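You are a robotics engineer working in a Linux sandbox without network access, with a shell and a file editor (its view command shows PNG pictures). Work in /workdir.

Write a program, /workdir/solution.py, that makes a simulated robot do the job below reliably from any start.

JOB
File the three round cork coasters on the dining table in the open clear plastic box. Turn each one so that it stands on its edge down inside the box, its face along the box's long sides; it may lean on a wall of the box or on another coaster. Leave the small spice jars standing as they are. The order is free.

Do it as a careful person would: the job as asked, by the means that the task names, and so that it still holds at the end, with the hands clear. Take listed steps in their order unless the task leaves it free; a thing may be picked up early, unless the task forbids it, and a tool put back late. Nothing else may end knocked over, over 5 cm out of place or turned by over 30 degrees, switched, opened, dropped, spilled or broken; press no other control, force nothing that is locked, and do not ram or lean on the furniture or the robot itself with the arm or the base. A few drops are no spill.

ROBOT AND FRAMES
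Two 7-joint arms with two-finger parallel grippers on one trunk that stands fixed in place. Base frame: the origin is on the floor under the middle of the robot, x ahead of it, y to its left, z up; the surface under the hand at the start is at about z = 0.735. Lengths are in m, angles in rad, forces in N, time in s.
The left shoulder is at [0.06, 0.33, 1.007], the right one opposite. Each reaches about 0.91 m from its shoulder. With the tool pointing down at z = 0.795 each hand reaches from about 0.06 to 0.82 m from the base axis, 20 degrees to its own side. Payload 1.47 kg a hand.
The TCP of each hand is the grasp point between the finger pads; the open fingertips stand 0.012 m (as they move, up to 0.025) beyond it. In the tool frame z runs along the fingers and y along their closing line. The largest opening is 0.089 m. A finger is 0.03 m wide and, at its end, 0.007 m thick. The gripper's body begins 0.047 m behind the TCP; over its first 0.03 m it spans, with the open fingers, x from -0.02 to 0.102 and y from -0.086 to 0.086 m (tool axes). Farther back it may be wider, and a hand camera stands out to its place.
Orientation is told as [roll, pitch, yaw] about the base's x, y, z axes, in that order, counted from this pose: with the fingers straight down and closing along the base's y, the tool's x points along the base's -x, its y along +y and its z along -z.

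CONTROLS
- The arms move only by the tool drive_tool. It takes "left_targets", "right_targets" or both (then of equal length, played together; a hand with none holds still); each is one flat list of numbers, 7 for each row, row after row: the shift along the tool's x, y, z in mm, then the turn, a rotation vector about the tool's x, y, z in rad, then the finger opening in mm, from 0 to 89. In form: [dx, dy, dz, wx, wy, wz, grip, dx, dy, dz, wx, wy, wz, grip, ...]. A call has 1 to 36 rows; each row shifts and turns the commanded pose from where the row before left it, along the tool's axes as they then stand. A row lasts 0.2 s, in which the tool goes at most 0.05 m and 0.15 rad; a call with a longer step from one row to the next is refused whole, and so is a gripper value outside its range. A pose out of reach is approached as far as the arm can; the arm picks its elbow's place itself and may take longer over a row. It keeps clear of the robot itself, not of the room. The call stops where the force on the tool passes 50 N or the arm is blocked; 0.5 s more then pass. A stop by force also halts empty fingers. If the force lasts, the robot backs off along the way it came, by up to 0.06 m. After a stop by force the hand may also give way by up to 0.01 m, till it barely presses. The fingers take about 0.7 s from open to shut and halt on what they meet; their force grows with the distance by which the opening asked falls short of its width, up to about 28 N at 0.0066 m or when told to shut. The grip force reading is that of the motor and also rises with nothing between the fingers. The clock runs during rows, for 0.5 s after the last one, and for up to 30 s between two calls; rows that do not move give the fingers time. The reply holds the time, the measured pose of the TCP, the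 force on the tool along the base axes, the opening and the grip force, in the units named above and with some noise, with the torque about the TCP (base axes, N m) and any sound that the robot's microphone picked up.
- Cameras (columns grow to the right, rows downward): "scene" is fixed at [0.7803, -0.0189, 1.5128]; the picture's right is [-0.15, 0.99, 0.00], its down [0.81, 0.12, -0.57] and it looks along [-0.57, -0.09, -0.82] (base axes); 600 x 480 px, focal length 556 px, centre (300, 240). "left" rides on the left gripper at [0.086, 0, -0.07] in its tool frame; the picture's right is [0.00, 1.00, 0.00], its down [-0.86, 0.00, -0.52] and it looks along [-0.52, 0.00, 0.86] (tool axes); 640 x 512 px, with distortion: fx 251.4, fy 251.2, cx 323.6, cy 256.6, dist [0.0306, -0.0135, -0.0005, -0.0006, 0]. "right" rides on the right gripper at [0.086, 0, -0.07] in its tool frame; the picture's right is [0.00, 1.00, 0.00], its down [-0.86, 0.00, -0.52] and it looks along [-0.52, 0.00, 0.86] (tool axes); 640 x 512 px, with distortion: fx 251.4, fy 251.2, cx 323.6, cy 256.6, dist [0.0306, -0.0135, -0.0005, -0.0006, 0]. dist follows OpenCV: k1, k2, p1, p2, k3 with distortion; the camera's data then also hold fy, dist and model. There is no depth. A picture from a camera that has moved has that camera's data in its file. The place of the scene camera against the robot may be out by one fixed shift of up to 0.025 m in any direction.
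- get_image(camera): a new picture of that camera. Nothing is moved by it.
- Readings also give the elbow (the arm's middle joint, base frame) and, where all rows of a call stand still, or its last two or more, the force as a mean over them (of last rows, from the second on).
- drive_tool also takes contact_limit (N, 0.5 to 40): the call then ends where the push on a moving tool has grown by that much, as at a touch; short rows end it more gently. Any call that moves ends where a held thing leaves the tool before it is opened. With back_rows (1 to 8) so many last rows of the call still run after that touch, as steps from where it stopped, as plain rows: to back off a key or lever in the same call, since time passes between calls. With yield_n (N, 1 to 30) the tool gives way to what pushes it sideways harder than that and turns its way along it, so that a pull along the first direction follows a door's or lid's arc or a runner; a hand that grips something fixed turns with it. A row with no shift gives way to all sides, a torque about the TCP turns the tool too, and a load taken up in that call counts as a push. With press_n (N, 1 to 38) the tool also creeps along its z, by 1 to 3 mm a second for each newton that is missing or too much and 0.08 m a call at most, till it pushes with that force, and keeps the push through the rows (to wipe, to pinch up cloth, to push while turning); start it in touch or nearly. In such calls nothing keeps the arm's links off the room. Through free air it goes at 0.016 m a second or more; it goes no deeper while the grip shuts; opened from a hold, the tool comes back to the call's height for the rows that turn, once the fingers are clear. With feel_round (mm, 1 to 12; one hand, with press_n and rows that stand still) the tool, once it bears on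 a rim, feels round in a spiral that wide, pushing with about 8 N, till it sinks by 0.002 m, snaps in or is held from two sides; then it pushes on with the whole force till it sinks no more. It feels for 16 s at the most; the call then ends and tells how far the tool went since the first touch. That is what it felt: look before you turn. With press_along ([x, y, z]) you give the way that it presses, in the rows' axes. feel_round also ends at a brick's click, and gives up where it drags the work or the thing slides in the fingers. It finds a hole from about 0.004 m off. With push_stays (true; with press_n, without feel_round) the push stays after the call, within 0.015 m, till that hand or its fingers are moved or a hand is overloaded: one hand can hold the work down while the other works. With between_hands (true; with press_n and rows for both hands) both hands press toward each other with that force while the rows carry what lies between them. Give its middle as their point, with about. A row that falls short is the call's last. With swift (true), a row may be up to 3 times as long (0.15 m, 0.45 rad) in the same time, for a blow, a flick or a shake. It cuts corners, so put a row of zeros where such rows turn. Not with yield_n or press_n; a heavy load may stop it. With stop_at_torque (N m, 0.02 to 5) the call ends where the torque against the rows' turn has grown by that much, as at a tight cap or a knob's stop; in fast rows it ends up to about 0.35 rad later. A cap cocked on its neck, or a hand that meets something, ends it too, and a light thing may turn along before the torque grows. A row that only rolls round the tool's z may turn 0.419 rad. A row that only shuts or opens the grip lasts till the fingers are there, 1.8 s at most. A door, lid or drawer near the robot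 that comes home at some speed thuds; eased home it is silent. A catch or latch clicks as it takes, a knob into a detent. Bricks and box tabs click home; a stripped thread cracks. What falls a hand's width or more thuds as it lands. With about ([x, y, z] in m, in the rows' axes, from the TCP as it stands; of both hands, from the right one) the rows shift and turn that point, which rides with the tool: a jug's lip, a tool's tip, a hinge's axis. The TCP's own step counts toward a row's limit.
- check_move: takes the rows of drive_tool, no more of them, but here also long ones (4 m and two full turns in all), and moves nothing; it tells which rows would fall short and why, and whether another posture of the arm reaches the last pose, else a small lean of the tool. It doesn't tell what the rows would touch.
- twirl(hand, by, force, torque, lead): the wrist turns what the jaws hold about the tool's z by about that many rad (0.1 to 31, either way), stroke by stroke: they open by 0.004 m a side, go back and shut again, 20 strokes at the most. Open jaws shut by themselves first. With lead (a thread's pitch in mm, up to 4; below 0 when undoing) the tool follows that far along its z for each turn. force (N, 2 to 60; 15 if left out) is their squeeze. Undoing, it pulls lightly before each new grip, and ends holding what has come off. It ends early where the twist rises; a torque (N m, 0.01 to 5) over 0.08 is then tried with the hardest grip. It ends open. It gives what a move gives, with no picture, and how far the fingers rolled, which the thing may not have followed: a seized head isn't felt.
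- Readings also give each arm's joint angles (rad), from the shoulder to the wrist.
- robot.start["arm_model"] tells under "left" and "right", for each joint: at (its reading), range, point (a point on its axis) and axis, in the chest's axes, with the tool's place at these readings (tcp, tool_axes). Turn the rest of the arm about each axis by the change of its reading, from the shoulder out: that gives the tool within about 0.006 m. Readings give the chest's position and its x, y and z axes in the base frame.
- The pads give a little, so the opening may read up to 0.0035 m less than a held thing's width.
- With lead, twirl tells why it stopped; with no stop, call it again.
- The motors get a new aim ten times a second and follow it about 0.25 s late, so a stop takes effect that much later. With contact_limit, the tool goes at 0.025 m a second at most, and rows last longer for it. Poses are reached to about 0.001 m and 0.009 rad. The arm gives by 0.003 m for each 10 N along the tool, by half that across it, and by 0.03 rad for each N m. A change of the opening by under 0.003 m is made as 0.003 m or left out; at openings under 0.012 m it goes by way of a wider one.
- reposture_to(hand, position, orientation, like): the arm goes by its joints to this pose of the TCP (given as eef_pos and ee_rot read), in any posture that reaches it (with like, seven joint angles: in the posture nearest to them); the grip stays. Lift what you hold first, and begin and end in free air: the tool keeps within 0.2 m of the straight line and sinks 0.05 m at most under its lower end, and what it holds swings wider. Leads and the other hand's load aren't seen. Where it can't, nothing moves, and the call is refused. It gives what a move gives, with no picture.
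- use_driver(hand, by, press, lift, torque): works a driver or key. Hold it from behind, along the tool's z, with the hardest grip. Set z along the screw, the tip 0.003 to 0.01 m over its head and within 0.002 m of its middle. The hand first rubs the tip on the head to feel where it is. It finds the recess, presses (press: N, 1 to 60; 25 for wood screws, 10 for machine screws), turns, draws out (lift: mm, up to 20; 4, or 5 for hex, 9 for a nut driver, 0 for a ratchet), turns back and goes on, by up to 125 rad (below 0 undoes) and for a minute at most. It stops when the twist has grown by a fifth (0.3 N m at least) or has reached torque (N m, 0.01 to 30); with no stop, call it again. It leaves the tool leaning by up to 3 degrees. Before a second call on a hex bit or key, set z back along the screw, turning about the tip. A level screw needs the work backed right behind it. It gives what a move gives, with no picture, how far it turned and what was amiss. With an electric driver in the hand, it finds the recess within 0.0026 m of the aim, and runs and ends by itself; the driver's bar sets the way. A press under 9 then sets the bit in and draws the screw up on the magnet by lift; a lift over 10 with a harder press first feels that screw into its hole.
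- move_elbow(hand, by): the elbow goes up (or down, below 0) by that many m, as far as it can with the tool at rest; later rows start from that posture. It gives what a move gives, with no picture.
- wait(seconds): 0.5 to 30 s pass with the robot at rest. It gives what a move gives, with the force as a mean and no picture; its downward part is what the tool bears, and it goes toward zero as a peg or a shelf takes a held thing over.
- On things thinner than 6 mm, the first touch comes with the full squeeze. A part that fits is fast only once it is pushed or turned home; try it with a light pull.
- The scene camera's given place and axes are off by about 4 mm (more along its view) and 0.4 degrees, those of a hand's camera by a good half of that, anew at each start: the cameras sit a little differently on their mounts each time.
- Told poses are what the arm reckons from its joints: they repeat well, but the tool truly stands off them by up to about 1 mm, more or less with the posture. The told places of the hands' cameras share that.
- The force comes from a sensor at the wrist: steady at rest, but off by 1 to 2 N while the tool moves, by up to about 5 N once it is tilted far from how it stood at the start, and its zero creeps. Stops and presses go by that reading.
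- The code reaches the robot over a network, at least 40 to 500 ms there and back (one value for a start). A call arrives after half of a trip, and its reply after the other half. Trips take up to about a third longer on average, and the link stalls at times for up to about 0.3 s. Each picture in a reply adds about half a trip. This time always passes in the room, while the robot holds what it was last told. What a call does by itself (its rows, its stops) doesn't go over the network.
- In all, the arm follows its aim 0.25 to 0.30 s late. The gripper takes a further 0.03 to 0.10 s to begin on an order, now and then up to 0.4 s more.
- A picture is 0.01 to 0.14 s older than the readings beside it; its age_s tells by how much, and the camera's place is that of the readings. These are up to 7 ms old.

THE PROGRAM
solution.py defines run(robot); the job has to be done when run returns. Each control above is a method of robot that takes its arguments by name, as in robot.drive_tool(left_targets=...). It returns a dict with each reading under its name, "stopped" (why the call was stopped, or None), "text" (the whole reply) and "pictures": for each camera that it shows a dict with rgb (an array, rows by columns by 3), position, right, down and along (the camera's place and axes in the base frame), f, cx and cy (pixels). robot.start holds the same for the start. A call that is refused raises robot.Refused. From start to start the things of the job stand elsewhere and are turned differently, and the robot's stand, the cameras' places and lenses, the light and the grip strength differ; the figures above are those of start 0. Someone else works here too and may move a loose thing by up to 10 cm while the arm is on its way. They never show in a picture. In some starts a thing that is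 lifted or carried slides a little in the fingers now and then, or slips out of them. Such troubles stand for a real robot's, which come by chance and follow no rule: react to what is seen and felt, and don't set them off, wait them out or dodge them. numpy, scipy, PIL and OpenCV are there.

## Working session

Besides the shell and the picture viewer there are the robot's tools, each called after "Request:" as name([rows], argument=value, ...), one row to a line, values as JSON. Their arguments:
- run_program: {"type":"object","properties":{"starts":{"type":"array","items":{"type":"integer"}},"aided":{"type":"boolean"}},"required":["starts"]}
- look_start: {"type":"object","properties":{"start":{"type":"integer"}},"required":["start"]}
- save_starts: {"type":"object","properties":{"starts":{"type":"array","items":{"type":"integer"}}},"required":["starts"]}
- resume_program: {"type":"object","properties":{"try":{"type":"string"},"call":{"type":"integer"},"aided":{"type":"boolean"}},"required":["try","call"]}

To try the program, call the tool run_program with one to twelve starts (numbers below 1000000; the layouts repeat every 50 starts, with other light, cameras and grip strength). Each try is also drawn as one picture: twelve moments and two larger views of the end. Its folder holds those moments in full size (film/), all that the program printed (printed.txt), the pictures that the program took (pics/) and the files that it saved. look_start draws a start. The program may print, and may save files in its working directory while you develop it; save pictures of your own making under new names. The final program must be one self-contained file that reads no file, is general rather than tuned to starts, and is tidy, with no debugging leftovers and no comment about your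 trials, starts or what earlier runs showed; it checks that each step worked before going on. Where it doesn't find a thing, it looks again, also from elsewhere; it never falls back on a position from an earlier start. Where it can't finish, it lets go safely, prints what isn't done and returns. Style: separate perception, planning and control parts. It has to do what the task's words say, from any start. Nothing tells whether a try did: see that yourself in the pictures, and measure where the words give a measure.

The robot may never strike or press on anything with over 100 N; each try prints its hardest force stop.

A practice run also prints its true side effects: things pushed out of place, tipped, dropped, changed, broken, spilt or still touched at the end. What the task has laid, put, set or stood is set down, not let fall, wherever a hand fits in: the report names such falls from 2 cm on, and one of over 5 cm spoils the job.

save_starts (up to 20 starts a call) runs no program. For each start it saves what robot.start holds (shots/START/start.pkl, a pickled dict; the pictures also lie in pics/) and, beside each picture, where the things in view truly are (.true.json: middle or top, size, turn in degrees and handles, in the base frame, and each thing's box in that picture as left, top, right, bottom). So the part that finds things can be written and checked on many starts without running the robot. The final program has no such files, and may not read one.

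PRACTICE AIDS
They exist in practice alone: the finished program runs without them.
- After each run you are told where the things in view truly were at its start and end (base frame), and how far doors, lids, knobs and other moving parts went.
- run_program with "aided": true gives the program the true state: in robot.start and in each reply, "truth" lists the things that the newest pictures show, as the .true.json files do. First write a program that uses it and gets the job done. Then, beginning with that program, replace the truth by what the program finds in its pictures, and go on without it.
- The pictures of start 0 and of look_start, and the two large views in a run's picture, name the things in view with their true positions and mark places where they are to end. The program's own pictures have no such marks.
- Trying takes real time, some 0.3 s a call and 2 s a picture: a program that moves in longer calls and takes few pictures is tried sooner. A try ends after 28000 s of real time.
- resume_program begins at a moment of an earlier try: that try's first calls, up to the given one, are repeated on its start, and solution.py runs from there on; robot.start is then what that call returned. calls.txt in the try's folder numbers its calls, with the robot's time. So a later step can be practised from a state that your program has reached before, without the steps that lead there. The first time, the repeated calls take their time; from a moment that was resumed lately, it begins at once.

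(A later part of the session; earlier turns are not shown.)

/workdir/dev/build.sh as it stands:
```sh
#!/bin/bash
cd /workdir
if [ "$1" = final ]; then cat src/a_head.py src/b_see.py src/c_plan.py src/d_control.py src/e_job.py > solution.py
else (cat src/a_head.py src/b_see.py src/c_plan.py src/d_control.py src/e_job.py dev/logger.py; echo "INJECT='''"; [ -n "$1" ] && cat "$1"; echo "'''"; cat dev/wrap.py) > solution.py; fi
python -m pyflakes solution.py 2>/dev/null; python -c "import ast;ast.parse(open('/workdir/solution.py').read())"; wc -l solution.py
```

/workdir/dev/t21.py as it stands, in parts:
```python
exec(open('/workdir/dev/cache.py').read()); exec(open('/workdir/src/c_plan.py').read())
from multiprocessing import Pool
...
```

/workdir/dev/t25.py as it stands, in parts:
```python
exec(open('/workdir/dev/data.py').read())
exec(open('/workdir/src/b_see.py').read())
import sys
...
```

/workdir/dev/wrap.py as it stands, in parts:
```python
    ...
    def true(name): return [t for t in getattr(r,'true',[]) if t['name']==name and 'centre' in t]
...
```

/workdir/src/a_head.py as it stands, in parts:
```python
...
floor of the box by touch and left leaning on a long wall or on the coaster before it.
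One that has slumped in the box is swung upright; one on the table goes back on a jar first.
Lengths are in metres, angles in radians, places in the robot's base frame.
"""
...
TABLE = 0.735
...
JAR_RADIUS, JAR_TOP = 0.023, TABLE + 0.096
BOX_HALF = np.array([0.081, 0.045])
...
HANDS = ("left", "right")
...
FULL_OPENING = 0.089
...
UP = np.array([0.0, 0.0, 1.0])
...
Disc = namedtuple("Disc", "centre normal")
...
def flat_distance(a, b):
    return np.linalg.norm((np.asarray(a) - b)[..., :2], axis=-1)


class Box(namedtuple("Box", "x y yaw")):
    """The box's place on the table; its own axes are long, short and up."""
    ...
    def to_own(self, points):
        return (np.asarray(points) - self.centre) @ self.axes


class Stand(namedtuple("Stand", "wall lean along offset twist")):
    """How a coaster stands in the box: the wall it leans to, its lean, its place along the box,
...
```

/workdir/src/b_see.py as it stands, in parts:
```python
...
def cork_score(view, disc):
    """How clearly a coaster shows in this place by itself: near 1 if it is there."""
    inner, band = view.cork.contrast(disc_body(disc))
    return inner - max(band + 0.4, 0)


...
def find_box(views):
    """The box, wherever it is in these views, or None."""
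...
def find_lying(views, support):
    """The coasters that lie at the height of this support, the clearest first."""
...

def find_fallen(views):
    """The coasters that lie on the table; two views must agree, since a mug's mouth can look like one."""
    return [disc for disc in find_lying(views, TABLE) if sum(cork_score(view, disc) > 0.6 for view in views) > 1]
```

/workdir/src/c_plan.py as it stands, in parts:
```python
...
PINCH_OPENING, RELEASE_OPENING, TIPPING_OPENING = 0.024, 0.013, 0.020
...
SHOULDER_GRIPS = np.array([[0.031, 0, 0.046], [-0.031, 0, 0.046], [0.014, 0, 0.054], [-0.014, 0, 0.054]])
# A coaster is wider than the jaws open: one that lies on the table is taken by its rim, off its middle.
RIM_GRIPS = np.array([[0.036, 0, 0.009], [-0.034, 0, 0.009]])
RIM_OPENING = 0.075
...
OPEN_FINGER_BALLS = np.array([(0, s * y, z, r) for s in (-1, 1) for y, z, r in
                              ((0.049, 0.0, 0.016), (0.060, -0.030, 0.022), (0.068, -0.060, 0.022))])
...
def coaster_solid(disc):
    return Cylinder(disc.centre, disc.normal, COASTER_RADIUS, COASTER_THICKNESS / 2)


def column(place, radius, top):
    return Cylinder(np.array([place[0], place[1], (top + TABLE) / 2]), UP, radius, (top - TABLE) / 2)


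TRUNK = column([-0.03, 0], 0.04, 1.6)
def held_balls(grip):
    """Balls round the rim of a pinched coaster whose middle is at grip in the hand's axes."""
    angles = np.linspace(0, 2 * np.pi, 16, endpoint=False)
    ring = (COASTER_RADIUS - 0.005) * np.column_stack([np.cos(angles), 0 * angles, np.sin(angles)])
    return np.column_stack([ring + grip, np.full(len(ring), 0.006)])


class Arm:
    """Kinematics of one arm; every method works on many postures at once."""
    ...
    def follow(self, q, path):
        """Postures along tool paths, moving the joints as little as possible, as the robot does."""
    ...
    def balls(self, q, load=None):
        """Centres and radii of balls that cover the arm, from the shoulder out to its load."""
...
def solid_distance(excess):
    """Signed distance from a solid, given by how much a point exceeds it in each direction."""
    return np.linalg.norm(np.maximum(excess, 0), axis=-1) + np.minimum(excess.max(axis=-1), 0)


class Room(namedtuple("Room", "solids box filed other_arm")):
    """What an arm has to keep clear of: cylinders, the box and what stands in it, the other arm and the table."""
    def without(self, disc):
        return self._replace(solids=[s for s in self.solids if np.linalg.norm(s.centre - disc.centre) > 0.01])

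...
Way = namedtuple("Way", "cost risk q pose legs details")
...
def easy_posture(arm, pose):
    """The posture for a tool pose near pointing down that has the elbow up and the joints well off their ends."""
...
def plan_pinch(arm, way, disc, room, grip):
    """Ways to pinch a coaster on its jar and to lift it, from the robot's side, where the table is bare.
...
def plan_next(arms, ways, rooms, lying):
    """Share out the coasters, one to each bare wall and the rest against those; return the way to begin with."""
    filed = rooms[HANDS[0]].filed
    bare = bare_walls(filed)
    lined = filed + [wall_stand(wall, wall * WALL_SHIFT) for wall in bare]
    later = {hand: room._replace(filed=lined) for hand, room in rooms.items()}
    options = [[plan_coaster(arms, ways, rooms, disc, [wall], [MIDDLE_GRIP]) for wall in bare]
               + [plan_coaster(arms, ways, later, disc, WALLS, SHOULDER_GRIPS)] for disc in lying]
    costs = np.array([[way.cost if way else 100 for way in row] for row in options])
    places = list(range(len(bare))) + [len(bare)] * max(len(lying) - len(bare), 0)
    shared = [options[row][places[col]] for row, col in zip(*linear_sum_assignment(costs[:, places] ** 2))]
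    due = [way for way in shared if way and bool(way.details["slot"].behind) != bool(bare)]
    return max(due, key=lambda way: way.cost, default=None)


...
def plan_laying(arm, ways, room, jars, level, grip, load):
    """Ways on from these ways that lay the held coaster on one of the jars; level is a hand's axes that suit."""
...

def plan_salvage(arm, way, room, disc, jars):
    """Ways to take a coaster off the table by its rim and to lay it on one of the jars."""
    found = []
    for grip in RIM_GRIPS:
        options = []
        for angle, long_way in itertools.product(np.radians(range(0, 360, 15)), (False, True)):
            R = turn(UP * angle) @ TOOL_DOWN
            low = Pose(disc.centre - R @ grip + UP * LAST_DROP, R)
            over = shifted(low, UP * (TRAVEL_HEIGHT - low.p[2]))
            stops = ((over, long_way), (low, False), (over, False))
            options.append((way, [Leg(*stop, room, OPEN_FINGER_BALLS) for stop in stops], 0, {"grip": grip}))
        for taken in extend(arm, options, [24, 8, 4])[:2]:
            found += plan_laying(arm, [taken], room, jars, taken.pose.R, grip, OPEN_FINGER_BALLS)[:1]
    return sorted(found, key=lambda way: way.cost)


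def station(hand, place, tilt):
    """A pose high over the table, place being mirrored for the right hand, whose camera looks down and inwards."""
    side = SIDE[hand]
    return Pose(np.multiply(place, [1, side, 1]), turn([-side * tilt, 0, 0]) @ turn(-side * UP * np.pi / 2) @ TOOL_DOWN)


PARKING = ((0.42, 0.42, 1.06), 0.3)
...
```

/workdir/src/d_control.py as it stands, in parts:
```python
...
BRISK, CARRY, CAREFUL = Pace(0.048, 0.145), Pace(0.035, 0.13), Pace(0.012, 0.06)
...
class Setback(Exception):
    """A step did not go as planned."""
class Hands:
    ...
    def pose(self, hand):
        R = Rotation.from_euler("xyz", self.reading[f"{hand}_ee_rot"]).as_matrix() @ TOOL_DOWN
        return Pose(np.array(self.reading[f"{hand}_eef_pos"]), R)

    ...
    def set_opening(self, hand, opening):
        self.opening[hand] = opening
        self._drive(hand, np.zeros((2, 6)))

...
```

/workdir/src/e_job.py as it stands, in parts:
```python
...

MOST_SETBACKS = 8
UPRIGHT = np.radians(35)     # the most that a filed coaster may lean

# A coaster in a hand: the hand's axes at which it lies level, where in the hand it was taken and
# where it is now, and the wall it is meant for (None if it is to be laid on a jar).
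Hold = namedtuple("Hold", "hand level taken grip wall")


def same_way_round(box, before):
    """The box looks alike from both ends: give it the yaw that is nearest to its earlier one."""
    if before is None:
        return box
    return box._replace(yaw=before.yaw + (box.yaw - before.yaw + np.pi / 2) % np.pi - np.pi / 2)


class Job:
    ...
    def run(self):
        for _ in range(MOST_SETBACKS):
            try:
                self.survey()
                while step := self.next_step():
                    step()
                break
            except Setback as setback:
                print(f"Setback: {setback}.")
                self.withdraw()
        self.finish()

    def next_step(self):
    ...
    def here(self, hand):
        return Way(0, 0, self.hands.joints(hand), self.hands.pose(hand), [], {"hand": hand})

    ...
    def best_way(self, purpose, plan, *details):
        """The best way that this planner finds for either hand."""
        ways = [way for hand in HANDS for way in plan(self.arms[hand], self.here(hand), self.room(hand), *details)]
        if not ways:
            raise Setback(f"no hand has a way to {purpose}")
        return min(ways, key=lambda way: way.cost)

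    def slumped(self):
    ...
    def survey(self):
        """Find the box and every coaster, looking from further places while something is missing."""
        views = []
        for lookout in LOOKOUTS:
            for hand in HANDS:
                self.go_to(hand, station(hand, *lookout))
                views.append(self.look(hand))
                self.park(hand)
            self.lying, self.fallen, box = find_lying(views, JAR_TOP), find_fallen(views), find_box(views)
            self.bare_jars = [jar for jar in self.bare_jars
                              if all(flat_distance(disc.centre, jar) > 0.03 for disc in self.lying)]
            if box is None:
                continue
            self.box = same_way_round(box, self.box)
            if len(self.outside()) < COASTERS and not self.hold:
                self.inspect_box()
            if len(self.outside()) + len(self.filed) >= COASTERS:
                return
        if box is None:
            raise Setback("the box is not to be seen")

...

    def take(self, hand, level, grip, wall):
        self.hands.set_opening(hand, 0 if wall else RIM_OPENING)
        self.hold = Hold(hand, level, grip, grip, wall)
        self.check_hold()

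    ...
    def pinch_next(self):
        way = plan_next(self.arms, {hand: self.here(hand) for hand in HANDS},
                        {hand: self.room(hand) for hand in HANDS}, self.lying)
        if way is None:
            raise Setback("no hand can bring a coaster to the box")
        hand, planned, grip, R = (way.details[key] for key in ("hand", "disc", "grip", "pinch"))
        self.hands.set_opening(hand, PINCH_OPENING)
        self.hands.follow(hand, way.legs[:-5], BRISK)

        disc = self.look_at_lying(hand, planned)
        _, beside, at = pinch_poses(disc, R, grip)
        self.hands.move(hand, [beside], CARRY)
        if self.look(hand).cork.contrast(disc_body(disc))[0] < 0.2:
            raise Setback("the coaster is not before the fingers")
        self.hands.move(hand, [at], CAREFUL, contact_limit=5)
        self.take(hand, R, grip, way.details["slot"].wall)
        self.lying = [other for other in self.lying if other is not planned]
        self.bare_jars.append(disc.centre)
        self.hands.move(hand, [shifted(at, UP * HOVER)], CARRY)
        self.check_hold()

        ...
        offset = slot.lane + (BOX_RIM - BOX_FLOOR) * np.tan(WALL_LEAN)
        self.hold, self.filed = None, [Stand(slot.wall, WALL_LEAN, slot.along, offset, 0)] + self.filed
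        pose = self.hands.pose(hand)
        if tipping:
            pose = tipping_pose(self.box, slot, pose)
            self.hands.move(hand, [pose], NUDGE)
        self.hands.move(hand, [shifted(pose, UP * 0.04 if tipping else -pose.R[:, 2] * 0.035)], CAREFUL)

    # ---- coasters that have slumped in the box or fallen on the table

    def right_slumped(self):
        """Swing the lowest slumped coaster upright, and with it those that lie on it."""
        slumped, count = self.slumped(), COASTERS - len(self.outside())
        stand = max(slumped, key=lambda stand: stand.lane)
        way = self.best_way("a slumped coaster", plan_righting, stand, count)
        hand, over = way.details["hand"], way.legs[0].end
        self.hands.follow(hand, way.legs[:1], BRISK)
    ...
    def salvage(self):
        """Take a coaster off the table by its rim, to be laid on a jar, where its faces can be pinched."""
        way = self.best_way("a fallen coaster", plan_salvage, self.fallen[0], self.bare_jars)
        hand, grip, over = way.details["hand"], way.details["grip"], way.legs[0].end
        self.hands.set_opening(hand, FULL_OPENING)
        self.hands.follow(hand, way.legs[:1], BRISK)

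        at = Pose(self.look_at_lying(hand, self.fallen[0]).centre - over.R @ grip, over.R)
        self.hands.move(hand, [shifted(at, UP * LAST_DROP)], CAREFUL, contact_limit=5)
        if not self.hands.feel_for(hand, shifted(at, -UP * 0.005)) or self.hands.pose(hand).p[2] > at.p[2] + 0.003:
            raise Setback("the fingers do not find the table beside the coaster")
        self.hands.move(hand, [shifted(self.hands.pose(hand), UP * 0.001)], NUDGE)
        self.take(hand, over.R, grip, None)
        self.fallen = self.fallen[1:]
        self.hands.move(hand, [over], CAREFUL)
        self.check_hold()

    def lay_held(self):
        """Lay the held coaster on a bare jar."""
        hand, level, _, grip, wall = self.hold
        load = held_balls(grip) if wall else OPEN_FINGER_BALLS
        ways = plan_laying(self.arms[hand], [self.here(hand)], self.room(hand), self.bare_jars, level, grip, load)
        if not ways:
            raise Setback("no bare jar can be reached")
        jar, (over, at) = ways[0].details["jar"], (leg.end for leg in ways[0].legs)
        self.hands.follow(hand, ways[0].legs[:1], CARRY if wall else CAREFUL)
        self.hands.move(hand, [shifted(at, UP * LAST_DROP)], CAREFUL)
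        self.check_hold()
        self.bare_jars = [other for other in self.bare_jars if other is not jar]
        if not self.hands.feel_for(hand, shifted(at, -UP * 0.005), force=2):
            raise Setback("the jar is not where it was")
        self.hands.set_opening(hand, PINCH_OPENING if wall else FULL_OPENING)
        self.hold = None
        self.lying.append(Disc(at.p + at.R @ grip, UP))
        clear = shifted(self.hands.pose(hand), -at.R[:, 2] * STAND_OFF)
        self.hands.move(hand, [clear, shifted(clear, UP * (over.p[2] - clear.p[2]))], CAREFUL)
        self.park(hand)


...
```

View /workdir/dev/v.png

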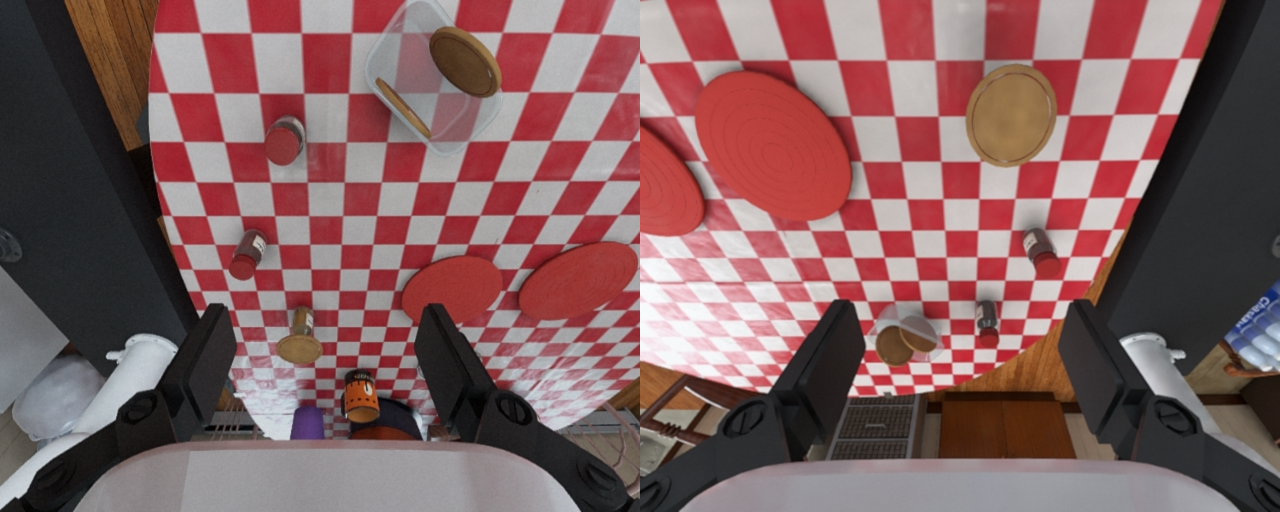

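```bash
cd /workdir && cp -r src dev/src_v3 && grep -l "cannot be brought" runs/*/printed.txt; python - <<'E'
def edit(p,*pairs):
    s=open(p).read()
    for a,b in pairs:
        assert s.count(a)==1,(p,a,s.count(a)); s=s.replace(a,b)
    open(p,'w').write(s)

edit('src/a_head.py',
('''One that has slumped in the box is swung upright; one on the table goes back on a jar first.
''','''One that no hand can bring all the way is passed on over a bare jar. One that has slumped in
the box is swung upright; one on the table goes back on a jar first.
'''))

edit('src/b_see.py',
('''def find_fallen(views):
    """The coasters that lie on the table; two views must agree, since a mug's mouth can look like one."""
    return [disc for disc in find_lying(views, TABLE) if sum(cork_score(view, disc) > 0.6 for view in views) > 1]
''','''def seen_twice(views, disc):
    return sum(cork_score(view, disc) > 0.6 for view in views) > 1


def find_on_jars(views, box):
    """The coasters on jars; near the box two views must agree, since those that stand in it can look like one."""
    return [disc for disc in find_lying(views, JAR_TOP)
            if flat_distance(disc.centre, box.centre) > 0.14 or seen_twice(views, disc)]


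def find_fallen(views):
    """The coasters that lie on the table; two views must agree, since a mug's mouth can look like one."""
    return [disc for disc in find_lying(views, TABLE) if seen_twice(views, disc)]
'''))

edit('src/c_plan.py',
('''# A coaster is wider than the jaws open''','''RELAY_GRIP = np.array([0.0, 0.0, 0.055])     # shallow, so that the lower finger misses the jar it is laid on
# A coaster is wider than the jaws open'''),
('''    costs = np.array([[way.cost if way else 100 for way in row] for row in options])
    places = list(range(len(bare))) + [len(bare)] * max(len(lying) - len(bare), 0)
''','''    options = [row for row in options if any(row)]
    if not options:
        return None
    costs = np.array([[way.cost if way else 100 for way in row] for row in options])
    places = list(range(len(bare))) + [len(bare)] * max(len(options) - len(bare), 0)
'''),
('''def plan_salvage(arm''','''def plan_relay(arms, ways, rooms, lying, jars):
    """The best way to move one of these coasters onto one of the jars from which it can be filed, or None."""
    found, load = [], held_balls(RELAY_GRIP)
    for jar in jars:
        onward = plan_next(arms, ways, rooms, [Disc(jar, UP)])
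        for disc, hand in itertools.product(lying if onward else [], HANDS):
            start = ways[hand]._replace(cost=onward.cost, details={"hand": hand, "disc": disc, "grip": RELAY_GRIP})
            room = rooms[hand]
            for way in plan_pinch(arms[hand], start, disc, room, RELAY_GRIP)[:2]:
                found += plan_laying(arms[hand], [way], room.without(disc), [jar], way.pose.R, RELAY_GRIP, load)[:1]
    return min(found, key=lambda way: way.cost, default=None)


def plan_salvage(arm'''))

edit('src/e_job.py',
('MOST_SETBACKS = 8\n','MOST_SETBACKS, MOST_STEPS = 8, 24\n'),
('''# A coaster in a hand: the hand's axes at which it lies level, where in the hand it was taken and
# where it is now, and the wall it is meant for (None if it is to be laid on a jar).
Hold = namedtuple("Hold", "hand level taken grip wall")
''','''# A coaster in a hand: the hand's axes at which it lies level, where in the hand it was taken and where
# it is now, whether by its rim, and the wall or else the jar that it is meant for (neither: any jar).
Hold = namedtuple("Hold", "hand level taken grip by_rim wall jar")
'''),
('''                while step := self.next_step():
''','''                for step in itertools.islice(iter(self.next_step, None), MOST_STEPS):
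'''),
('''            self.lying, self.fallen, box = find_lying(views, JAR_TOP), find_fallen(views), find_box(views)
            self.bare_jars = [jar for jar in self.bare_jars
                              if all(flat_distance(disc.centre, jar) > 0.03 for disc in self.lying)]
            if box is None:
                continue
            self.box = same_way_round(box, self.box)
''','''            box = find_box(views)
            if box is None:
                continue
            self.box = same_way_round(box, self.box)
            self.lying, self.fallen = find_on_jars(views, box), find_fallen(views)
            self.bare_jars = [jar for jar in self.bare_jars
                              if all(flat_distance(disc.centre, jar) > 0.03 for disc in self.lying)]
'''),
('''    def take(self, hand, level, grip, wall):
        self.hands.set_opening(hand, 0 if wall else RIM_OPENING)
        self.hold = Hold(hand, level, grip, grip, wall)
''','''    def take(self, hand, level, grip, by_rim=False, wall=None, jar=None):
        self.hands.set_opening(hand, RIM_OPENING if by_rim else 0)
        self.hold = Hold(hand, level, grip, grip, by_rim, wall, jar)
'''),
('''        way = plan_next(self.arms, {hand: self.here(hand) for hand in HANDS},
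                        {hand: self.room(hand) for hand in HANDS}, self.lying)
''','''        scene = self.arms, {hand: self.here(hand) for hand in HANDS}, {hand: self.room(hand) for hand in HANDS}
        way = plan_next(*scene, self.lying) or plan_relay(*scene, self.lying, self.bare_jars)
'''),
('''        self.take(hand, R, grip, way.details["slot"].wall)
''','''        slot = way.details.get("slot")
        self.take(hand, R, grip, wall=slot and slot.wall, jar=way.details.get("jar"))
'''),
('''            if not ways:
                raise Setback("the coaster cannot be brought over the box")
''','''            if not ways:
                self.hold = self.hold._replace(wall=None)
                raise Setback("this hand cannot bring its coaster over the box")
'''),
('self.take(hand, over.R, grip, None)','self.take(hand, over.R, grip, by_rim=True)'),
('''        hand, level, _, grip, wall = self.hold
        load = held_balls(grip) if wall else OPEN_FINGER_BALLS
''','''        hand, level, _, grip, by_rim, _, meant = self.hold
        load = OPEN_FINGER_BALLS if by_rim else held_balls(grip)
'''),
('''        jar, (over, at) = ways[0].details["jar"], (leg.end for leg in ways[0].legs)
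        self.hands.follow(hand, ways[0].legs[:1], CARRY if wall else CAREFUL)
''','''        way = min(ways, key=lambda way: (way.details["jar"] is not meant, way.cost))
        jar, (over, at) = way.details["jar"], (leg.end for leg in way.legs)
        self.hands.follow(hand, way.legs[:1], CAREFUL if by_rim else CARRY)
'''),
('PINCH_OPENING if wall else FULL_OPENING','FULL_OPENING if by_rim else PINCH_OPENING'),
('# ---- coasters that have slumped in the box or fallen on the table','# ---- coasters that have slumped in the box, fallen on the table or are to go on a jar'))
E
cat > dev/plan_rand.py <<'E'
import sys,json,pickle,time
from multiprocessing import Pool
for f in ('a_head','c_plan'): exec(open(f'src/{f}.py').read())
np.set_printoptions(precision=2,suppress=True,linewidth=200)
def layout(s):
    T=json.load(open(f'shots/{s}/pics/000_scene.true.json'))['things']
    b=[t for t in T if t['name']=='food box' and 'centre' in t][0]
    return [np.array(t['centre']) for t in T if t['name']=='cork coaster'],Box(*b['centre'][:2],np.radians(b['yaw']))
def one(a):
    s,box=a; st=pickle.load(open(f'shots/{s}/start.pkl','rb')); C,b=layout(s); box=box or b
    arms={h:Arm(st,h) for h in HANDS}; pose={h:station(h,*PARKING) for h in HANDS}; q={h:easy_posture(arms[h],pose[h]) for h in HANDS}
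    todo=[Disc(c,UP) for c in C]; bare=[]; filed=[]
    def room(h):
        o='left' if h=='right' else 'right'; c,r=arms[o].balls(q[o][None],OPEN_FINGER_BALLS)
        return Room([coaster_solid(d) for d in todo]+[column(j,JAR_RADIUS,JAR_TOP) for j in C]+[TRUNK,column(arms[o].shoulder,.08,1.08)],box,filed,(c[0],r))
    out=f'{s} mid{C[0][:2]} box {np.array(box)}'; t0=time.time()
    for _ in range(8):
        if not todo: break
        sc=arms,{h:Way(0,0,q[h],pose[h],[],{}) for h in HANDS},{h:room(h) for h in HANDS}
        w=plan_next(*sc,todo) or plan_relay(*sc,todo,bare)
        if not w: out+=' FAILED'; break
        d=w.details['disc']; todo=[x for x in todo if x is not d]; bare.append(d.centre); sl=w.details.get('slot')
        if sl: filed.append(Stand(sl.wall,.14,sl.along,sl.lane+.008,0)); out+='|%s %.1f l%.0f'%(w.details['hand'][0],w.cost,np.degrees(sl.lean))
        else: j=w.details['jar']; bare=[x for x in bare if x is not j]; todo.append(Disc(j,UP)); out+='|RELAY %s %.1f %s'%(w.details['hand'][0],w.cost,j[:2])
    print(out,'%.0fs'%(time.time()-t0),flush=True)
if __name__=='__main__':
    if sys.argv[1]=='list':
        L=[(s,*layout(s)) for s in range(50)]
        for s,C,b in sorted(L,key=lambda l:l[2].y): print(s,min(C,key=lambda c:c[0])[:2],np.array(b),end=' ; ')
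    elif sys.argv[1]=='rand':
        rng=np.random.default_rng(int(sys.argv[2])); jobs=[]
        while len(jobs)<int(sys.argv[3]):
            s=int(rng.integers(50)); C,b=layout(s); a=rng.uniform(0,6.28)
            n=Box(b.x+.1*np.cos(a),b.y+.1*np.sin(a),rng.uniform(0,np.pi))
            if min(solid_distance(abs(n.to_own(c)[:2])-BOX_HALF) for c in C)>.045 and 0.4<n.x<.76: jobs.append((s,n))
        with Pool(2) as p: p.map(one,jobs,1)
    else:
        with Pool(2) as p: p.map(one,[(int(s),None) for s in sys.argv[1:]],1)
E
export OMP_NUM_THREADS=1 OPENBLAS_NUM_THREADS=1; python dev/plan_rand.py list; echo; python dev/plan_rand.py 41 45
```

```text
runs/033_start12/printed.txt
7 [ 0.37 -0.05] [ 0.55 -0.27  1.64] ; 23 [0.37 0.  ] [ 0.57 -0.19  1.5 ] ; 4 [ 0.37 -0.05] [ 0.51 -0.12 -3.02] ; 24 [ 0.37 -0.05] [ 0.5  -0.1  -2.43] ; 0 [ 0.37 -0.05] [ 0.51 -0.04 -1.08] ; 12 [0.37 0.  ] [ 0.51 -0.03  0.07] ; 29 [ 0.42 -0.05] [ 0.6  -0.02 -0.07] ; 26 [0.37 0.  ] [ 0.46 -0.02 -1.5 ] ; 17 [0.37 0.  ] [ 0.51 -0.01  0.14] ; 36 [0.37 0.05] [ 0.51 -0.01  2.16] ; 49 [0.37 0.05] [0.55 0.   2.16] ; 28 [0.37 0.  ] [0.53 0.01 1.05] ; 10 [ 0.42 -0.05] [0.65 0.02 2.39] ; 2 [0.37 0.  ] [0.52 0.02 2.71] ; 6 [ 0.42 -0.05] [0.71 0.02 1.22] ; 25 [0.37 0.  ] [ 0.69  0.03 -3.12] ; 35 [ 0.37 -0.05] [ 0.67  0.03 -1.5 ] ; 5 [ 0.37 -0.05] [ 0.64  0.04 -1.5 ] ; 44 [0.37 0.  ] [ 0.73  0.07 -2.83] ; 46 [0.37 0.  ] [0.64 0.07 2.46] ; 16 [0.37 0.  ] [0.62 0.07 2.51] ; 42 [0.37 0.05] [ 0.53  0.08 -3.12] ; 21 [0.37 0.  ] [ 0.55  0.09 -1.66] ; 18 [0.37 0.  ] [0.59 0.09 1.22] ; 38 [0.37 0.  ] [ 0.58  0.09 -0.98] ; 15 [0.42 0.  ] [ 0.77  0.09 -3.  ] ; 47 [0.37 0.  ] [0.69 0.1  2.78] ; 22 [0.37 0.  ] [0.71 0.1  1.55] ; 33 [0.37 0.  ] [0.61 0.1  1.97] ; 48 [0.37 0.  ] [ 0.7   0.1  -1.41] ; 1 [0.37 0.  ] [0.68 0.12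 2.86] ; 31 [0.37 0.  ] [ 0.61  0.12 -2.65] ; 40 [0.37 0.05] [0.55 0.12 0.05] ; 11 [0.37 0.  ] [ 0.59  0.12 -2.27] ; 39 [0.37 0.  ] [ 0.61  0.13 -2.72] ; 37 [ 0.37 -0.05] [0.62 0.13 2.51] ; 8 [ 0.37 -0.05] [ 0.57  0.14 -1.19] ; 32 [0.37 0.  ] [0.74 0.14 0.37] ; 34 [0.42 0.05] [ 0.72  0.14 -1.66] ; 20 [0.37 0.  ] [0.6  0.14 3.04] ; 14 [0.37 0.  ] [ 0.63  0.15 -1.41] ; 19 [0.37 0.  ] [ 0.61  0.15 -2.29] ; 43 [0.37 0.  ] [0.59 0.15 3.09] ; 30 [0.37 0.05] [0.73 0.15 0.16] ; 13 [0.42 0.  ] [0.72 0.16 1.24] ; 27 [0.42 0.05] [ 0.62  0.17 -1.83] ; 9 [0.37 0.  ] [0.66 0.18 1.2 ] ; 45 [0.37 0.  ] [0.61 0.2  1.17] ; 3 [0.37 0.05] [ 0.55  0.21 -1.57] ; 41 [0.37 0.  ] [0.62 0.23 2.48] ; 
45 mid[0.37 0.  ] box [0.61 0.2  1.17]|r 2.0 l7|l 1.3 l7|l 2.0 l6 12s
41 mid[0.37 0.  ] box [0.62 0.23 2.48]|l 1.4 l7|l 2.0 l7|RELAY r 2.2 [0.45 0.18]|l 1.5 l6 22s
```

```bash
cd /workdir && dev/build.sh && export OMP_NUM_THREADS=1 OPENBLAS_NUM_THREADS=1 && (nohup python dev/plan_rand.py rand 1 70 > dev/p3.txt 2>&1 &) ; sleep 1
```

```text
1409 solution.py
```

Request:
run_program(starts=[41], aided=true)

```text
start 41: the program ran to its end; ended at 212 s after 84 calls; force stops 0; side effects: none; picture: runs/043_start41/film.png
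truly, at the start (base frame, m): cork coaster middle [0.37, 0.0, 0.834], turned 90.0 degrees; food box top [0.625, 0.235, 0.739], turned 142.0 degrees; cork coaster middle [0.45, 0.18, 0.834], turned 90.0 degrees; cork coaster middle [0.45, -0.2, 0.834], turned 90.0 degrees; spice jar middle [0.45, -0.2, 0.781], turned 90.0 degrees; spice jar middle [0.45, 0.18, 0.781], turned 90.0 degrees; spice jar middle [0.37, 0.0, 0.781], turned 90.0 degrees; round trivet middle [0.772, -0.139, 0.739], turned 90.0 degrees; food box middle [0.625, 0.235, 0.765], turned 142.0 degrees; autumn mug middle [0.588, -0.489, 0.788], turned -130.0 degrees; paper towel stand middle [0.848, -0.415, 0.887], turned 130.0 degrees
truly, at the end (base frame, m): cork coaster middle [0.596, 0.214, 0.785], turned -179.0 degrees; food box top [0.625, 0.235, 0.739], turned 143.0 degrees; cork coaster middle [0.653, 0.255, 0.785], turned -26.0 degrees; cork coaster middle [0.631, 0.263, 0.785], turned -23.0 degrees; lid middle [0.45, -0.2, 0.823], turned 90.0 degrees; autumn mug middle [0.588, -0.489, 0.788], turned -130.0 degrees; lid middle [0.45, 0.18, 0.823], turned 90.0 degrees; spice jar middle [0.45, -0.2, 0.781], turned 90.0 degrees; spice jar middle [0.45, 0.18, 0.781], turned 90.0 degrees; food box middle [0.625, 0.235, 0.765], turned 143.0 degrees
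All coasters stand in the box.
l:l7 l:l7 lay_held l:l5 seen [7, 6, 6] t 211.5
```

View /workdir/runs/043_start41/film.png

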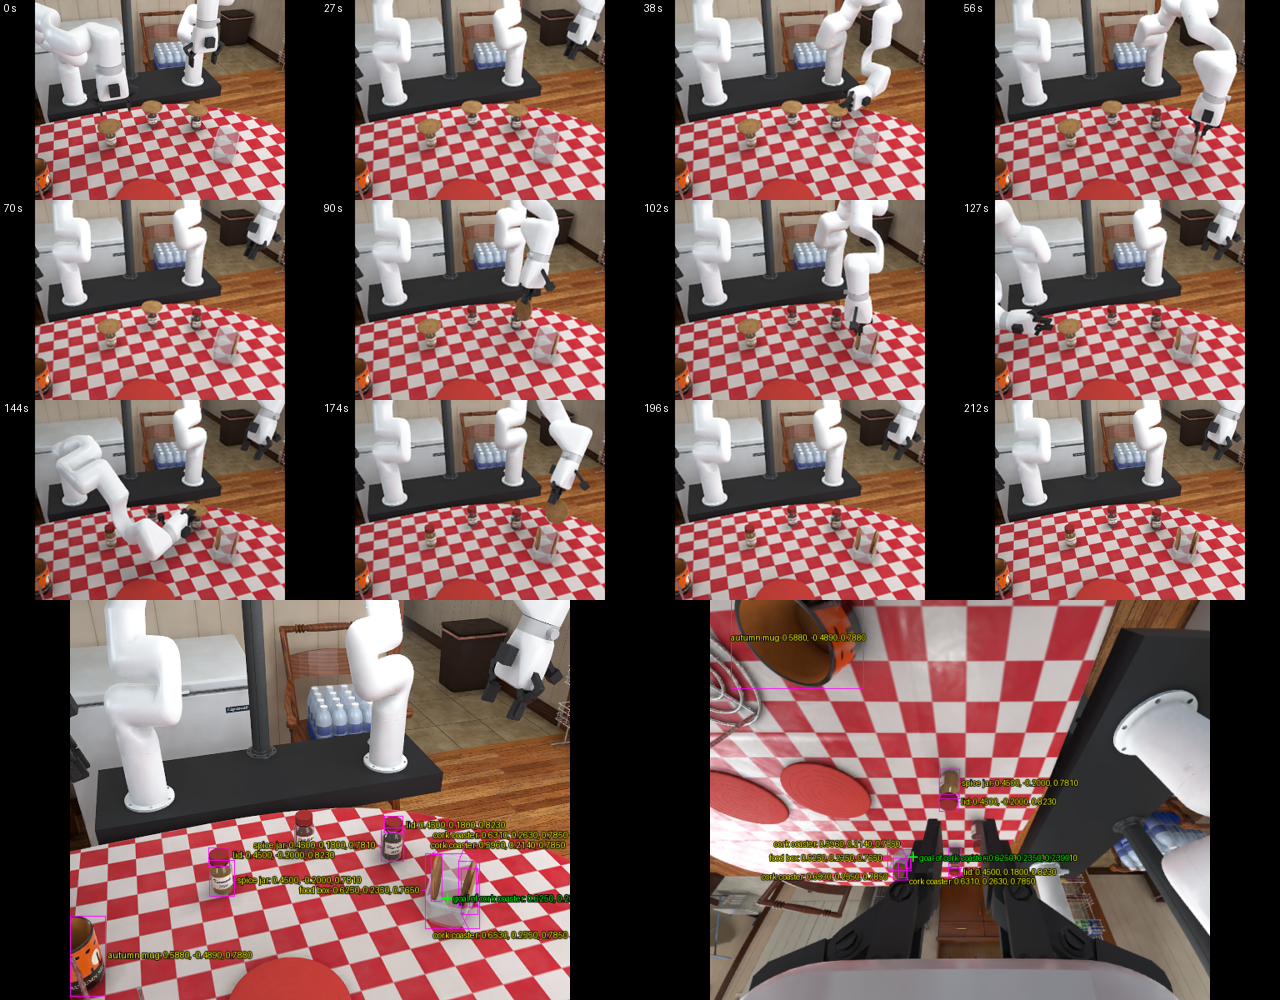

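```bash
cd /workdir && sleep 420; grep -n -A1 -E 'lay_held' runs/043_start41/trace.txt | sed -E 's/\[[-0-9., ]{40,}\] F/F/; s/the commanded pose[^[]*//' | cut -c1-230; grep -n true runs/043_start41/trace.txt | tail -6 | cut -c1-250; cat dev/p3.txt
```

```text
79:56 drive_tool run/g/lay_held/follow right t 137.0  [0.4816, 0.1346, 0.9473] F [-0.1, 0.4, -0.5] w 0.006 
80:57 drive_tool g/lay_held/move/follow right t 140.0  [0.482, 0.1348, 0.856] F [0.1, 0.3, -0.3] w 0.006 
81:58 drive_tool run/g/lay_held/feel_for right t 143.3 STOP stopped in row 14 (right hand): the force on the tool changed by as much as was asked; [0.4815, 0.1348, 0.8344] F [0.1, 0.2, 0.2] w 0.006 
82:59 drive_tool run/g/lay_held/set_opening right t 144.5  [0.4816, 0.1348, 0.8344] F [-0.1, 0.6, -0.2] w 0.0239 
83:60 drive_tool g/lay_held/move/follow right t 149.2  [0.5077, 0.0974, 0.9488] F [0.4, 0.8, -0.7] w 0.0239 
84:61 reposture_to g/lay_held/park/go_to/reposture right t 151.7  [0.4197, -0.4206, 1.0594] F [0.3, 0.3, -0.7] w 0.0239 
85-62 drive_tool run/run/pinch_next/set_opening left t 153.9  [0.42, 0.4202, 1.0598] F [0.1, -0.2, -0.4] w 0.0237 
88:      true [('cork', [0.45, 0.178, 0.834], 150.0, 0), ('cork', [0.596, 0.214, 0.785], -177.0, 83), ('cork', [0.653, 0.255, 0.785], -26.0, 84), ('food', [0.625, 0.235, 0.765], 143.0, 0)]
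91:      true [('cork', [0.45, 0.178, 0.834], 150.0, 0), ('cork', [0.596, 0.214, 0.785], -177.0, 83), ('cork', [0.653, 0.255, 0.785], -26.0, 84), ('food', [0.625, 0.235, 0.765], 143.0, 0)]
98:      true [('cork', [0.596, 0.214, 0.785], -177.0, 83), ('cork', [0.63, 0.266, 0.911], -23.0, 95), ('cork', [0.653, 0.255, 0.785], -26.0, 84), ('food', [0.625, 0.235, 0.765], 143.0, 0)]
102:      true [('cork', [0.596, 0.214, 0.785], -177.0, 83), ('cork', [0.624, 0.263, 0.856], -22.0, 95), ('cork', [0.653, 0.255, 0.785], -26.0, 84), ('food', [0.625, 0.235, 0.765], 143.0, 0)]
112:      true [('cork', [0.596, 0.214, 0.785], -179.0, 83), ('cork', [0.631, 0.263, 0.785], -23.0, 97), ('cork', [0.653, 0.255, 0.785], -26.0, 83), ('food', [0.625, 0.235, 0.765], 143.0, 0)]
117:      true [('cork', [0.596, 0.214, 0.785], -179.0, 83), ('cork', [0.631, 0.263, 0.785], -23.0, 97), ('cork', [0.653, 0.255, 0.785], -26.0, 83), ('food', [0.625, 0.235, 0.765], 143.0, 0)]
43 mid[0.37 0.  ] box [0.64 0.06 1.29]|r 1.8 l7|l 1.4 l7|r 2.0 l6 11s
37 mid[ 0.37 -0.05] box [0.64 0.03 0.95]|r 1.5 l7|r 2.0 l7|l 1.5 l6 12s
23 mid[0.37 0.  ] box [ 0.66 -0.22  0.45]|r 1.4 l7|r 2.0 l7|RELAY l 2.3 [ 0.45 -0.2 ]|r 1.5 l6 24s
22 mid[0.37 0.  ] box [0.74 0.2  0.82]|r 2.7 l7|l 1.4 l7|l 2.2 l6 14s
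37 mid[ 0.37 -0.05] box [0.72 0.12 3.02]|r 2.0 l7|r 3.2 l-14|l 1.5 l6 14s
21 mid[0.37 0.  ] box [0.63 0.15 1.96]|r 1.6 l7|l 1.4 l7|l 1.9 l6 11s
36 mid[0.37 0.05] box [0.56 0.08 3.05]|l 1.4 l7|r 1.4 l7|r 1.9 l6 15s
38 mid[0.37 0.  ] box [0.68 0.11 1.66]|l 1.8 l0|l 1.9 l7|r 1.6 l6 14s
25 mid[0.37 0.  ] box [ 0.7  -0.07  1.93]|r 2.1 l-7|l 1.5 l7|r 1.9 l6 19s
25 mid[0.37 0.  ] box [0.75 0.11 2.57]|l 1.6 l7|l 2.3 l7|r 13.0 l-15 21s
32 mid[0.37 0.  ] box [0.73 0.24 2.64]|l 1.4 l7|l 2.0 l7|RELAY r 2.3 [0.45 0.18]|l 1.5 l6 25s
34 mid[0.42 0.05] box [0.75 0.04 0.6 ]|r 2.1 l7|l 1.6 l7|r 1.6 l6 12s
3 mid[0.37 0.05] box [0.58 0.11 0.6 ]|r 1.5 l7|r 2.0 l7|l 1.5 l6 15s
23 mid[0.37 0.  ] box [ 0.63 -0.27  2.71]|l 2.4 l7|r 1.4 l7|r 1.9 l6 16s
4 mid[ 0.37 -0.05] box [ 0.58 -0.19  1.48]|l 1.5 l7|r 1.4 l7|r 1.9 l6 18s
13 mid[0.42 0.  ] box [0.7  0.06 2.63]|l 2.1 l7|r 1.6 l7|l 1.5 l6 21s
49 mid[0.37 0.05] box [0.57 0.1  2.01]|r 1.5 l7|l 1.4 l7|r 1.8 l6 19s
14 mid[0.37 0.  ] box [0.66 0.06 3.03]|r 1.5 l7|l 1.5 l7|r 2.6 l6 14s
44 mid[0.37 0.  ] box [0.63 0.08 2.81]|r 1.5 l7|l 1.5 l7|r 2.3 l6 16s
44 mid[0.37 0.  ] box [ 0.69 -0.02  2.89]|l 1.5 l7|l 2.2 l7|r 1.7 l6 12s
1 mid[0.37 0.  ] box [0.73 0.03 2.78]|l 1.6 l7|r 1.6 l7|l 3.2 l6 17s
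3 mid[0.37 0.05] box [0.56 0.31 2.41]|l 3.2 l7|l 1.4 l7|RELAY r 2.9 [0.45 0.23]|l 1.6 l6 25s
33 mid[0.37 0.  ] box [0.63 0.2  2.61]|r 2.2 l7|l 1.4 l7|l 2.0 l6 16s
1 mid[0.37 0.  ] box [0.72 0.21 1.24]|r 2.4 l7|l 2.0 l-7|l 2.1 l6 17s
27 mid[0.42 0.05] box [0.7  0.23 1.99]|l 2.1 l7|l 1.7 l7|RELAY r 2.0 [0.42 0.05]|l 1.4 l6 30s
25 mid[0.37 0.  ] box [0.6  0.08 2.72]|r 1.5 l7|l 1.4 l7|r 2.0 l6 16s
13 mid[0.42 0.  ] box [0.63 0.13 0.62]|r 1.6 l7|l 1.4 l7|l 1.8 l6 20s
32 mid[0.37 0.  ] box [0.67 0.06 2.55]|l 1.5 l7|r 1.5 l7|l 2.1 l6 23s
17 mid[0.37 0.  ] box [ 0.61 -0.02  0.76]|r 1.5 l7|r 2.1 l7|l 1.6 l6 13s
12 mid[0.37 0.  ] box [ 0.52 -0.13  2.19]|l 1.6 l7|r 1.4 l7|r 1.9 l6 15s
7 mid[ 0.37 -0.05] box [ 0.64 -0.22  0.81]|r 3.1 l7|r 1.4 l7|RELAY l 3.1 [ 0.37 -0.05]|r 1.9 l6 30s
11 mid[0.37 0.  ] box [0.65 0.04 2.28]|r 1.5 l7|l 1.5 l7|r 2.0 l6 12s
6 mid[ 0.42 -0.05] box [ 0.66 -0.06  1.43]|r 1.7 l7|l 1.4 l7|r 2.0 l6 18s
28 mid[0.37 0.  ] box [0.61 0.08 0.64]|r 1.6 l7|r 2.2 l7|l 1.5 l6 13s
18 mid[0.37 0.  ] box [0.57 0.19 0.99]|r 1.7 l7|r 2.3 l7|l 1.5 l6 15s
35 mid[ 0.37 -0.05] box [ 0.58 -0.01  3.05]|r 1.5 l7|r 1.9 l7|l 1.5 l6 14s
35 mid[ 0.37 -0.05] box [ 0.59 -0.02  2.88]|r 1.5 l7|l 1.4 l7|r 2.0 l6 13s
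37 mid[ 0.37 -0.05] box [0.58 0.04 1.57]|r 1.5 l7|l 1.4 l7|l 1.8 l6 14s
3 mid[0.37 0.05] box [0.62 0.28 1.59]|r 2.3 l7|l 1.4 l7|l 1.9 l6 18s
39 mid[0.37 0.  ] box [0.52 0.11 0.47]|r 1.5 l7|l 1.4 l7|l 2.0 l6 16s
13 mid[0.42 0.  ] box [0.7  0.26 2.42]|l 2.0 l7|l 1.4 l7|RELAY r 2.3 [0.42 0.  ]|l 1.8 l6 27s
48 mid[0.37 0.  ] box [0.76 0.02 0.39]|r 1.9 l7|r 2.6 l7|l 1.6 l6 13s
48 mid[0.37 0.  ] box [0.74 0.2  1.23]|r 2.5 l7|l 2.0 l-7|l 2.2 l6 18s
36 mid[0.37 0.05] box [0.52 0.09 2.64]|l 1.5 l7|r 1.4 l7|r 1.8 l6 17s
29 mid[ 0.42 -0.05] box [ 0.7  -0.04  1.96]|l 2.0 l0|r 1.5 l7|r 1.5 l6 15s
19 mid[0.37 0.  ] box [0.57 0.06 1.64]|r 1.5 l7|l 1.4 l7|r 1.9 l6 13s
25 mid[0.37 0.  ] box [0.59 0.07 0.66]|r 1.5 l7|r 2.2 l7|l 1.5 l6 14s
37 mid[ 0.37 -0.05] box [0.7  0.07 0.05]|r 3.0 l7|l 1.5 l7|r 3.3 l6 19s
39 mid[0.37 0.  ] box [0.71 0.13 0.82]|r 2.1 l7|r 2.5 l7|l 1.5 l6 14s
11 mid[0.37 0.  ] box [0.53 0.05 1.14]|r 1.5 l7|l 1.4 l7|l 2.0 l6 14s
40 mid[0.37 0.05] box [0.56 0.02 0.08]|l 1.5 l7|r 1.4 l7|r 1.9 l6 15s
6 mid[ 0.42 -0.05] box [0.64 0.1  1.5 ]|l 1.7 l0|l 1.4 l7|r 1.6 l6 14s
9 mid[0.37 0.  ] box [0.58 0.12 0.9 ]|r 1.6 l7|r 2.2 l7|l 1.5 l6 12s
26 mid[0.37 0.  ] box [ 0.56 -0.04  1.7 ]|l 1.5 l7|r 1.4 l7|r 1.9 l6 12s
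3 mid[0.37 0.05] box [0.57 0.11 1.66]|r 1.5 l7|l 1.4 l7|r 1.8 l6 16s
42 mid[0.37 0.05] box [0.63 0.1  0.59]|r 1.5 l7|r 2.1 l7|l 1.5 l6 15s
30 mid[0.37 0.05] box [0.68 0.06 1.79]|l 1.9 l0|r 1.5 l7|r 1.9 l6 15s
29 mid[ 0.42 -0.05] box [ 0.69 -0.05  0.48]|l 1.5 l7|r 1.5 l7|l 1.8 l6 12s
35 mid[ 0.37 -0.05] box [0.65 0.13 0.42]|r 1.6 l7|r 2.4 l7|l 1.5 l6 15s
9 mid[0.37 0.  ] box [0.76 0.15 3.  ]|l 1.5 l7|l 2.1 l7|r 10.8 l-15 22s
10 mid[ 0.42 -0.05] box [ 0.6  -0.07  2.65]|l 1.5 l7|r 1.4 l7|l 1.8 l6 16s
39 mid[0.37 0.  ] box [0.71 0.09 0.07]|r 1.6 l7|r 3.1 l-7|l 1.5 l6 15s
5 mid[ 0.37 -0.05] box [ 0.56 -0.02  0.82]|r 1.5 l7|r 1.9 l7|l 1.5 l6 15s
32 mid[0.37 0.  ] box [0.71 0.23 0.31]|r 3.9 l-14|l 1.5 l7|l 2.1 l6 17s
13 mid[0.42 0.  ] box [0.72 0.06 2.04]|l 1.9 l7|r 1.9 l7|l 1.9 l6 19s
30 mid[0.37 0.05] box [0.69 0.06 0.49]|r 1.5 l7|r 2.3 l7|l 1.6 l6 14s
3 mid[0.37 0.05] box [0.65 0.23 1.35]|r 2.0 l7|l 1.6 l7|l 2.0 l6 20s
12 mid[0.37 0.  ] box [ 0.61 -0.02  0.26]|r 1.5 l7|l 1.4 l7|r 2.0 l6 14s
19 mid[0.37 0.  ] box [0.63 0.25 1.3 ]|r 2.0 l7|l 1.4 l7|l 2.0 l6 16s
2 mid[0.37 0.  ] box [ 0.6  -0.04  0.99]|l 1.4 l7|r 1.4 l7|l 2.2 l6 14s
```

```bash
cd /workdir && export OMP_NUM_THREADS=1 OPENBLAS_NUM_THREADS=1 && python dev/plan_rand.py $(seq 0 49) > dev/p4.txt; wc -l dev/p4.txt; grep -E 'RELAY|FAILED| ([3-9]|[0-9][0-9])\.[0-9] l' dev/p4.txt; for n in 15 32 44 25; do for d in runs/*_start$n runs/*_start$((n+150)); do [ -f $d/printed.txt ] && echo $d $(tail -2 $d/printed.txt); done; done | tail -12
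```

```text
50 dev/p4.txt
1 mid[0.37 0.  ] box [0.68 0.12 2.86]|r 1.6 l7|r 3.1 l-14|l 1.5 l6 14s
41 mid[0.37 0.  ] box [0.62 0.23 2.48]|l 1.4 l7|l 2.0 l7|RELAY r 2.2 [0.45 0.18]|l 1.5 l6 24s
47 mid[0.37 0.  ] box [0.69 0.1  2.78]|r 1.6 l7|r 3.1 l-14|l 1.5 l6 13s
runs/011_start15 ^^^^^ TypeError: cannot unpack non-iterable NoneType object
runs/015_start15 All coasters stand in the box. l(-0,49)l7 l(-0,49)l7 r(14,53)l-2 seen [7, 8, 7] t 165.8
runs/032_start165 All coasters stand in the box. l:l7 r:l7 l:l6 seen [6, 8, 8] t 185.9
runs/020_start32 All coasters stand in the box. r:l7 r:l0 DROP0.45 salvage lay_held l:l5 seen [6, 8, 8] t 314.8
runs/041_start44 All coasters stand in the box.
runs/019_start25 Not done: only 1 of 3 coasters are seen to stand upright in the box. DROP0.64 r:l7 DROP0.14 salvage lay_held l:l7 seen [7, 52] t 370.4
```

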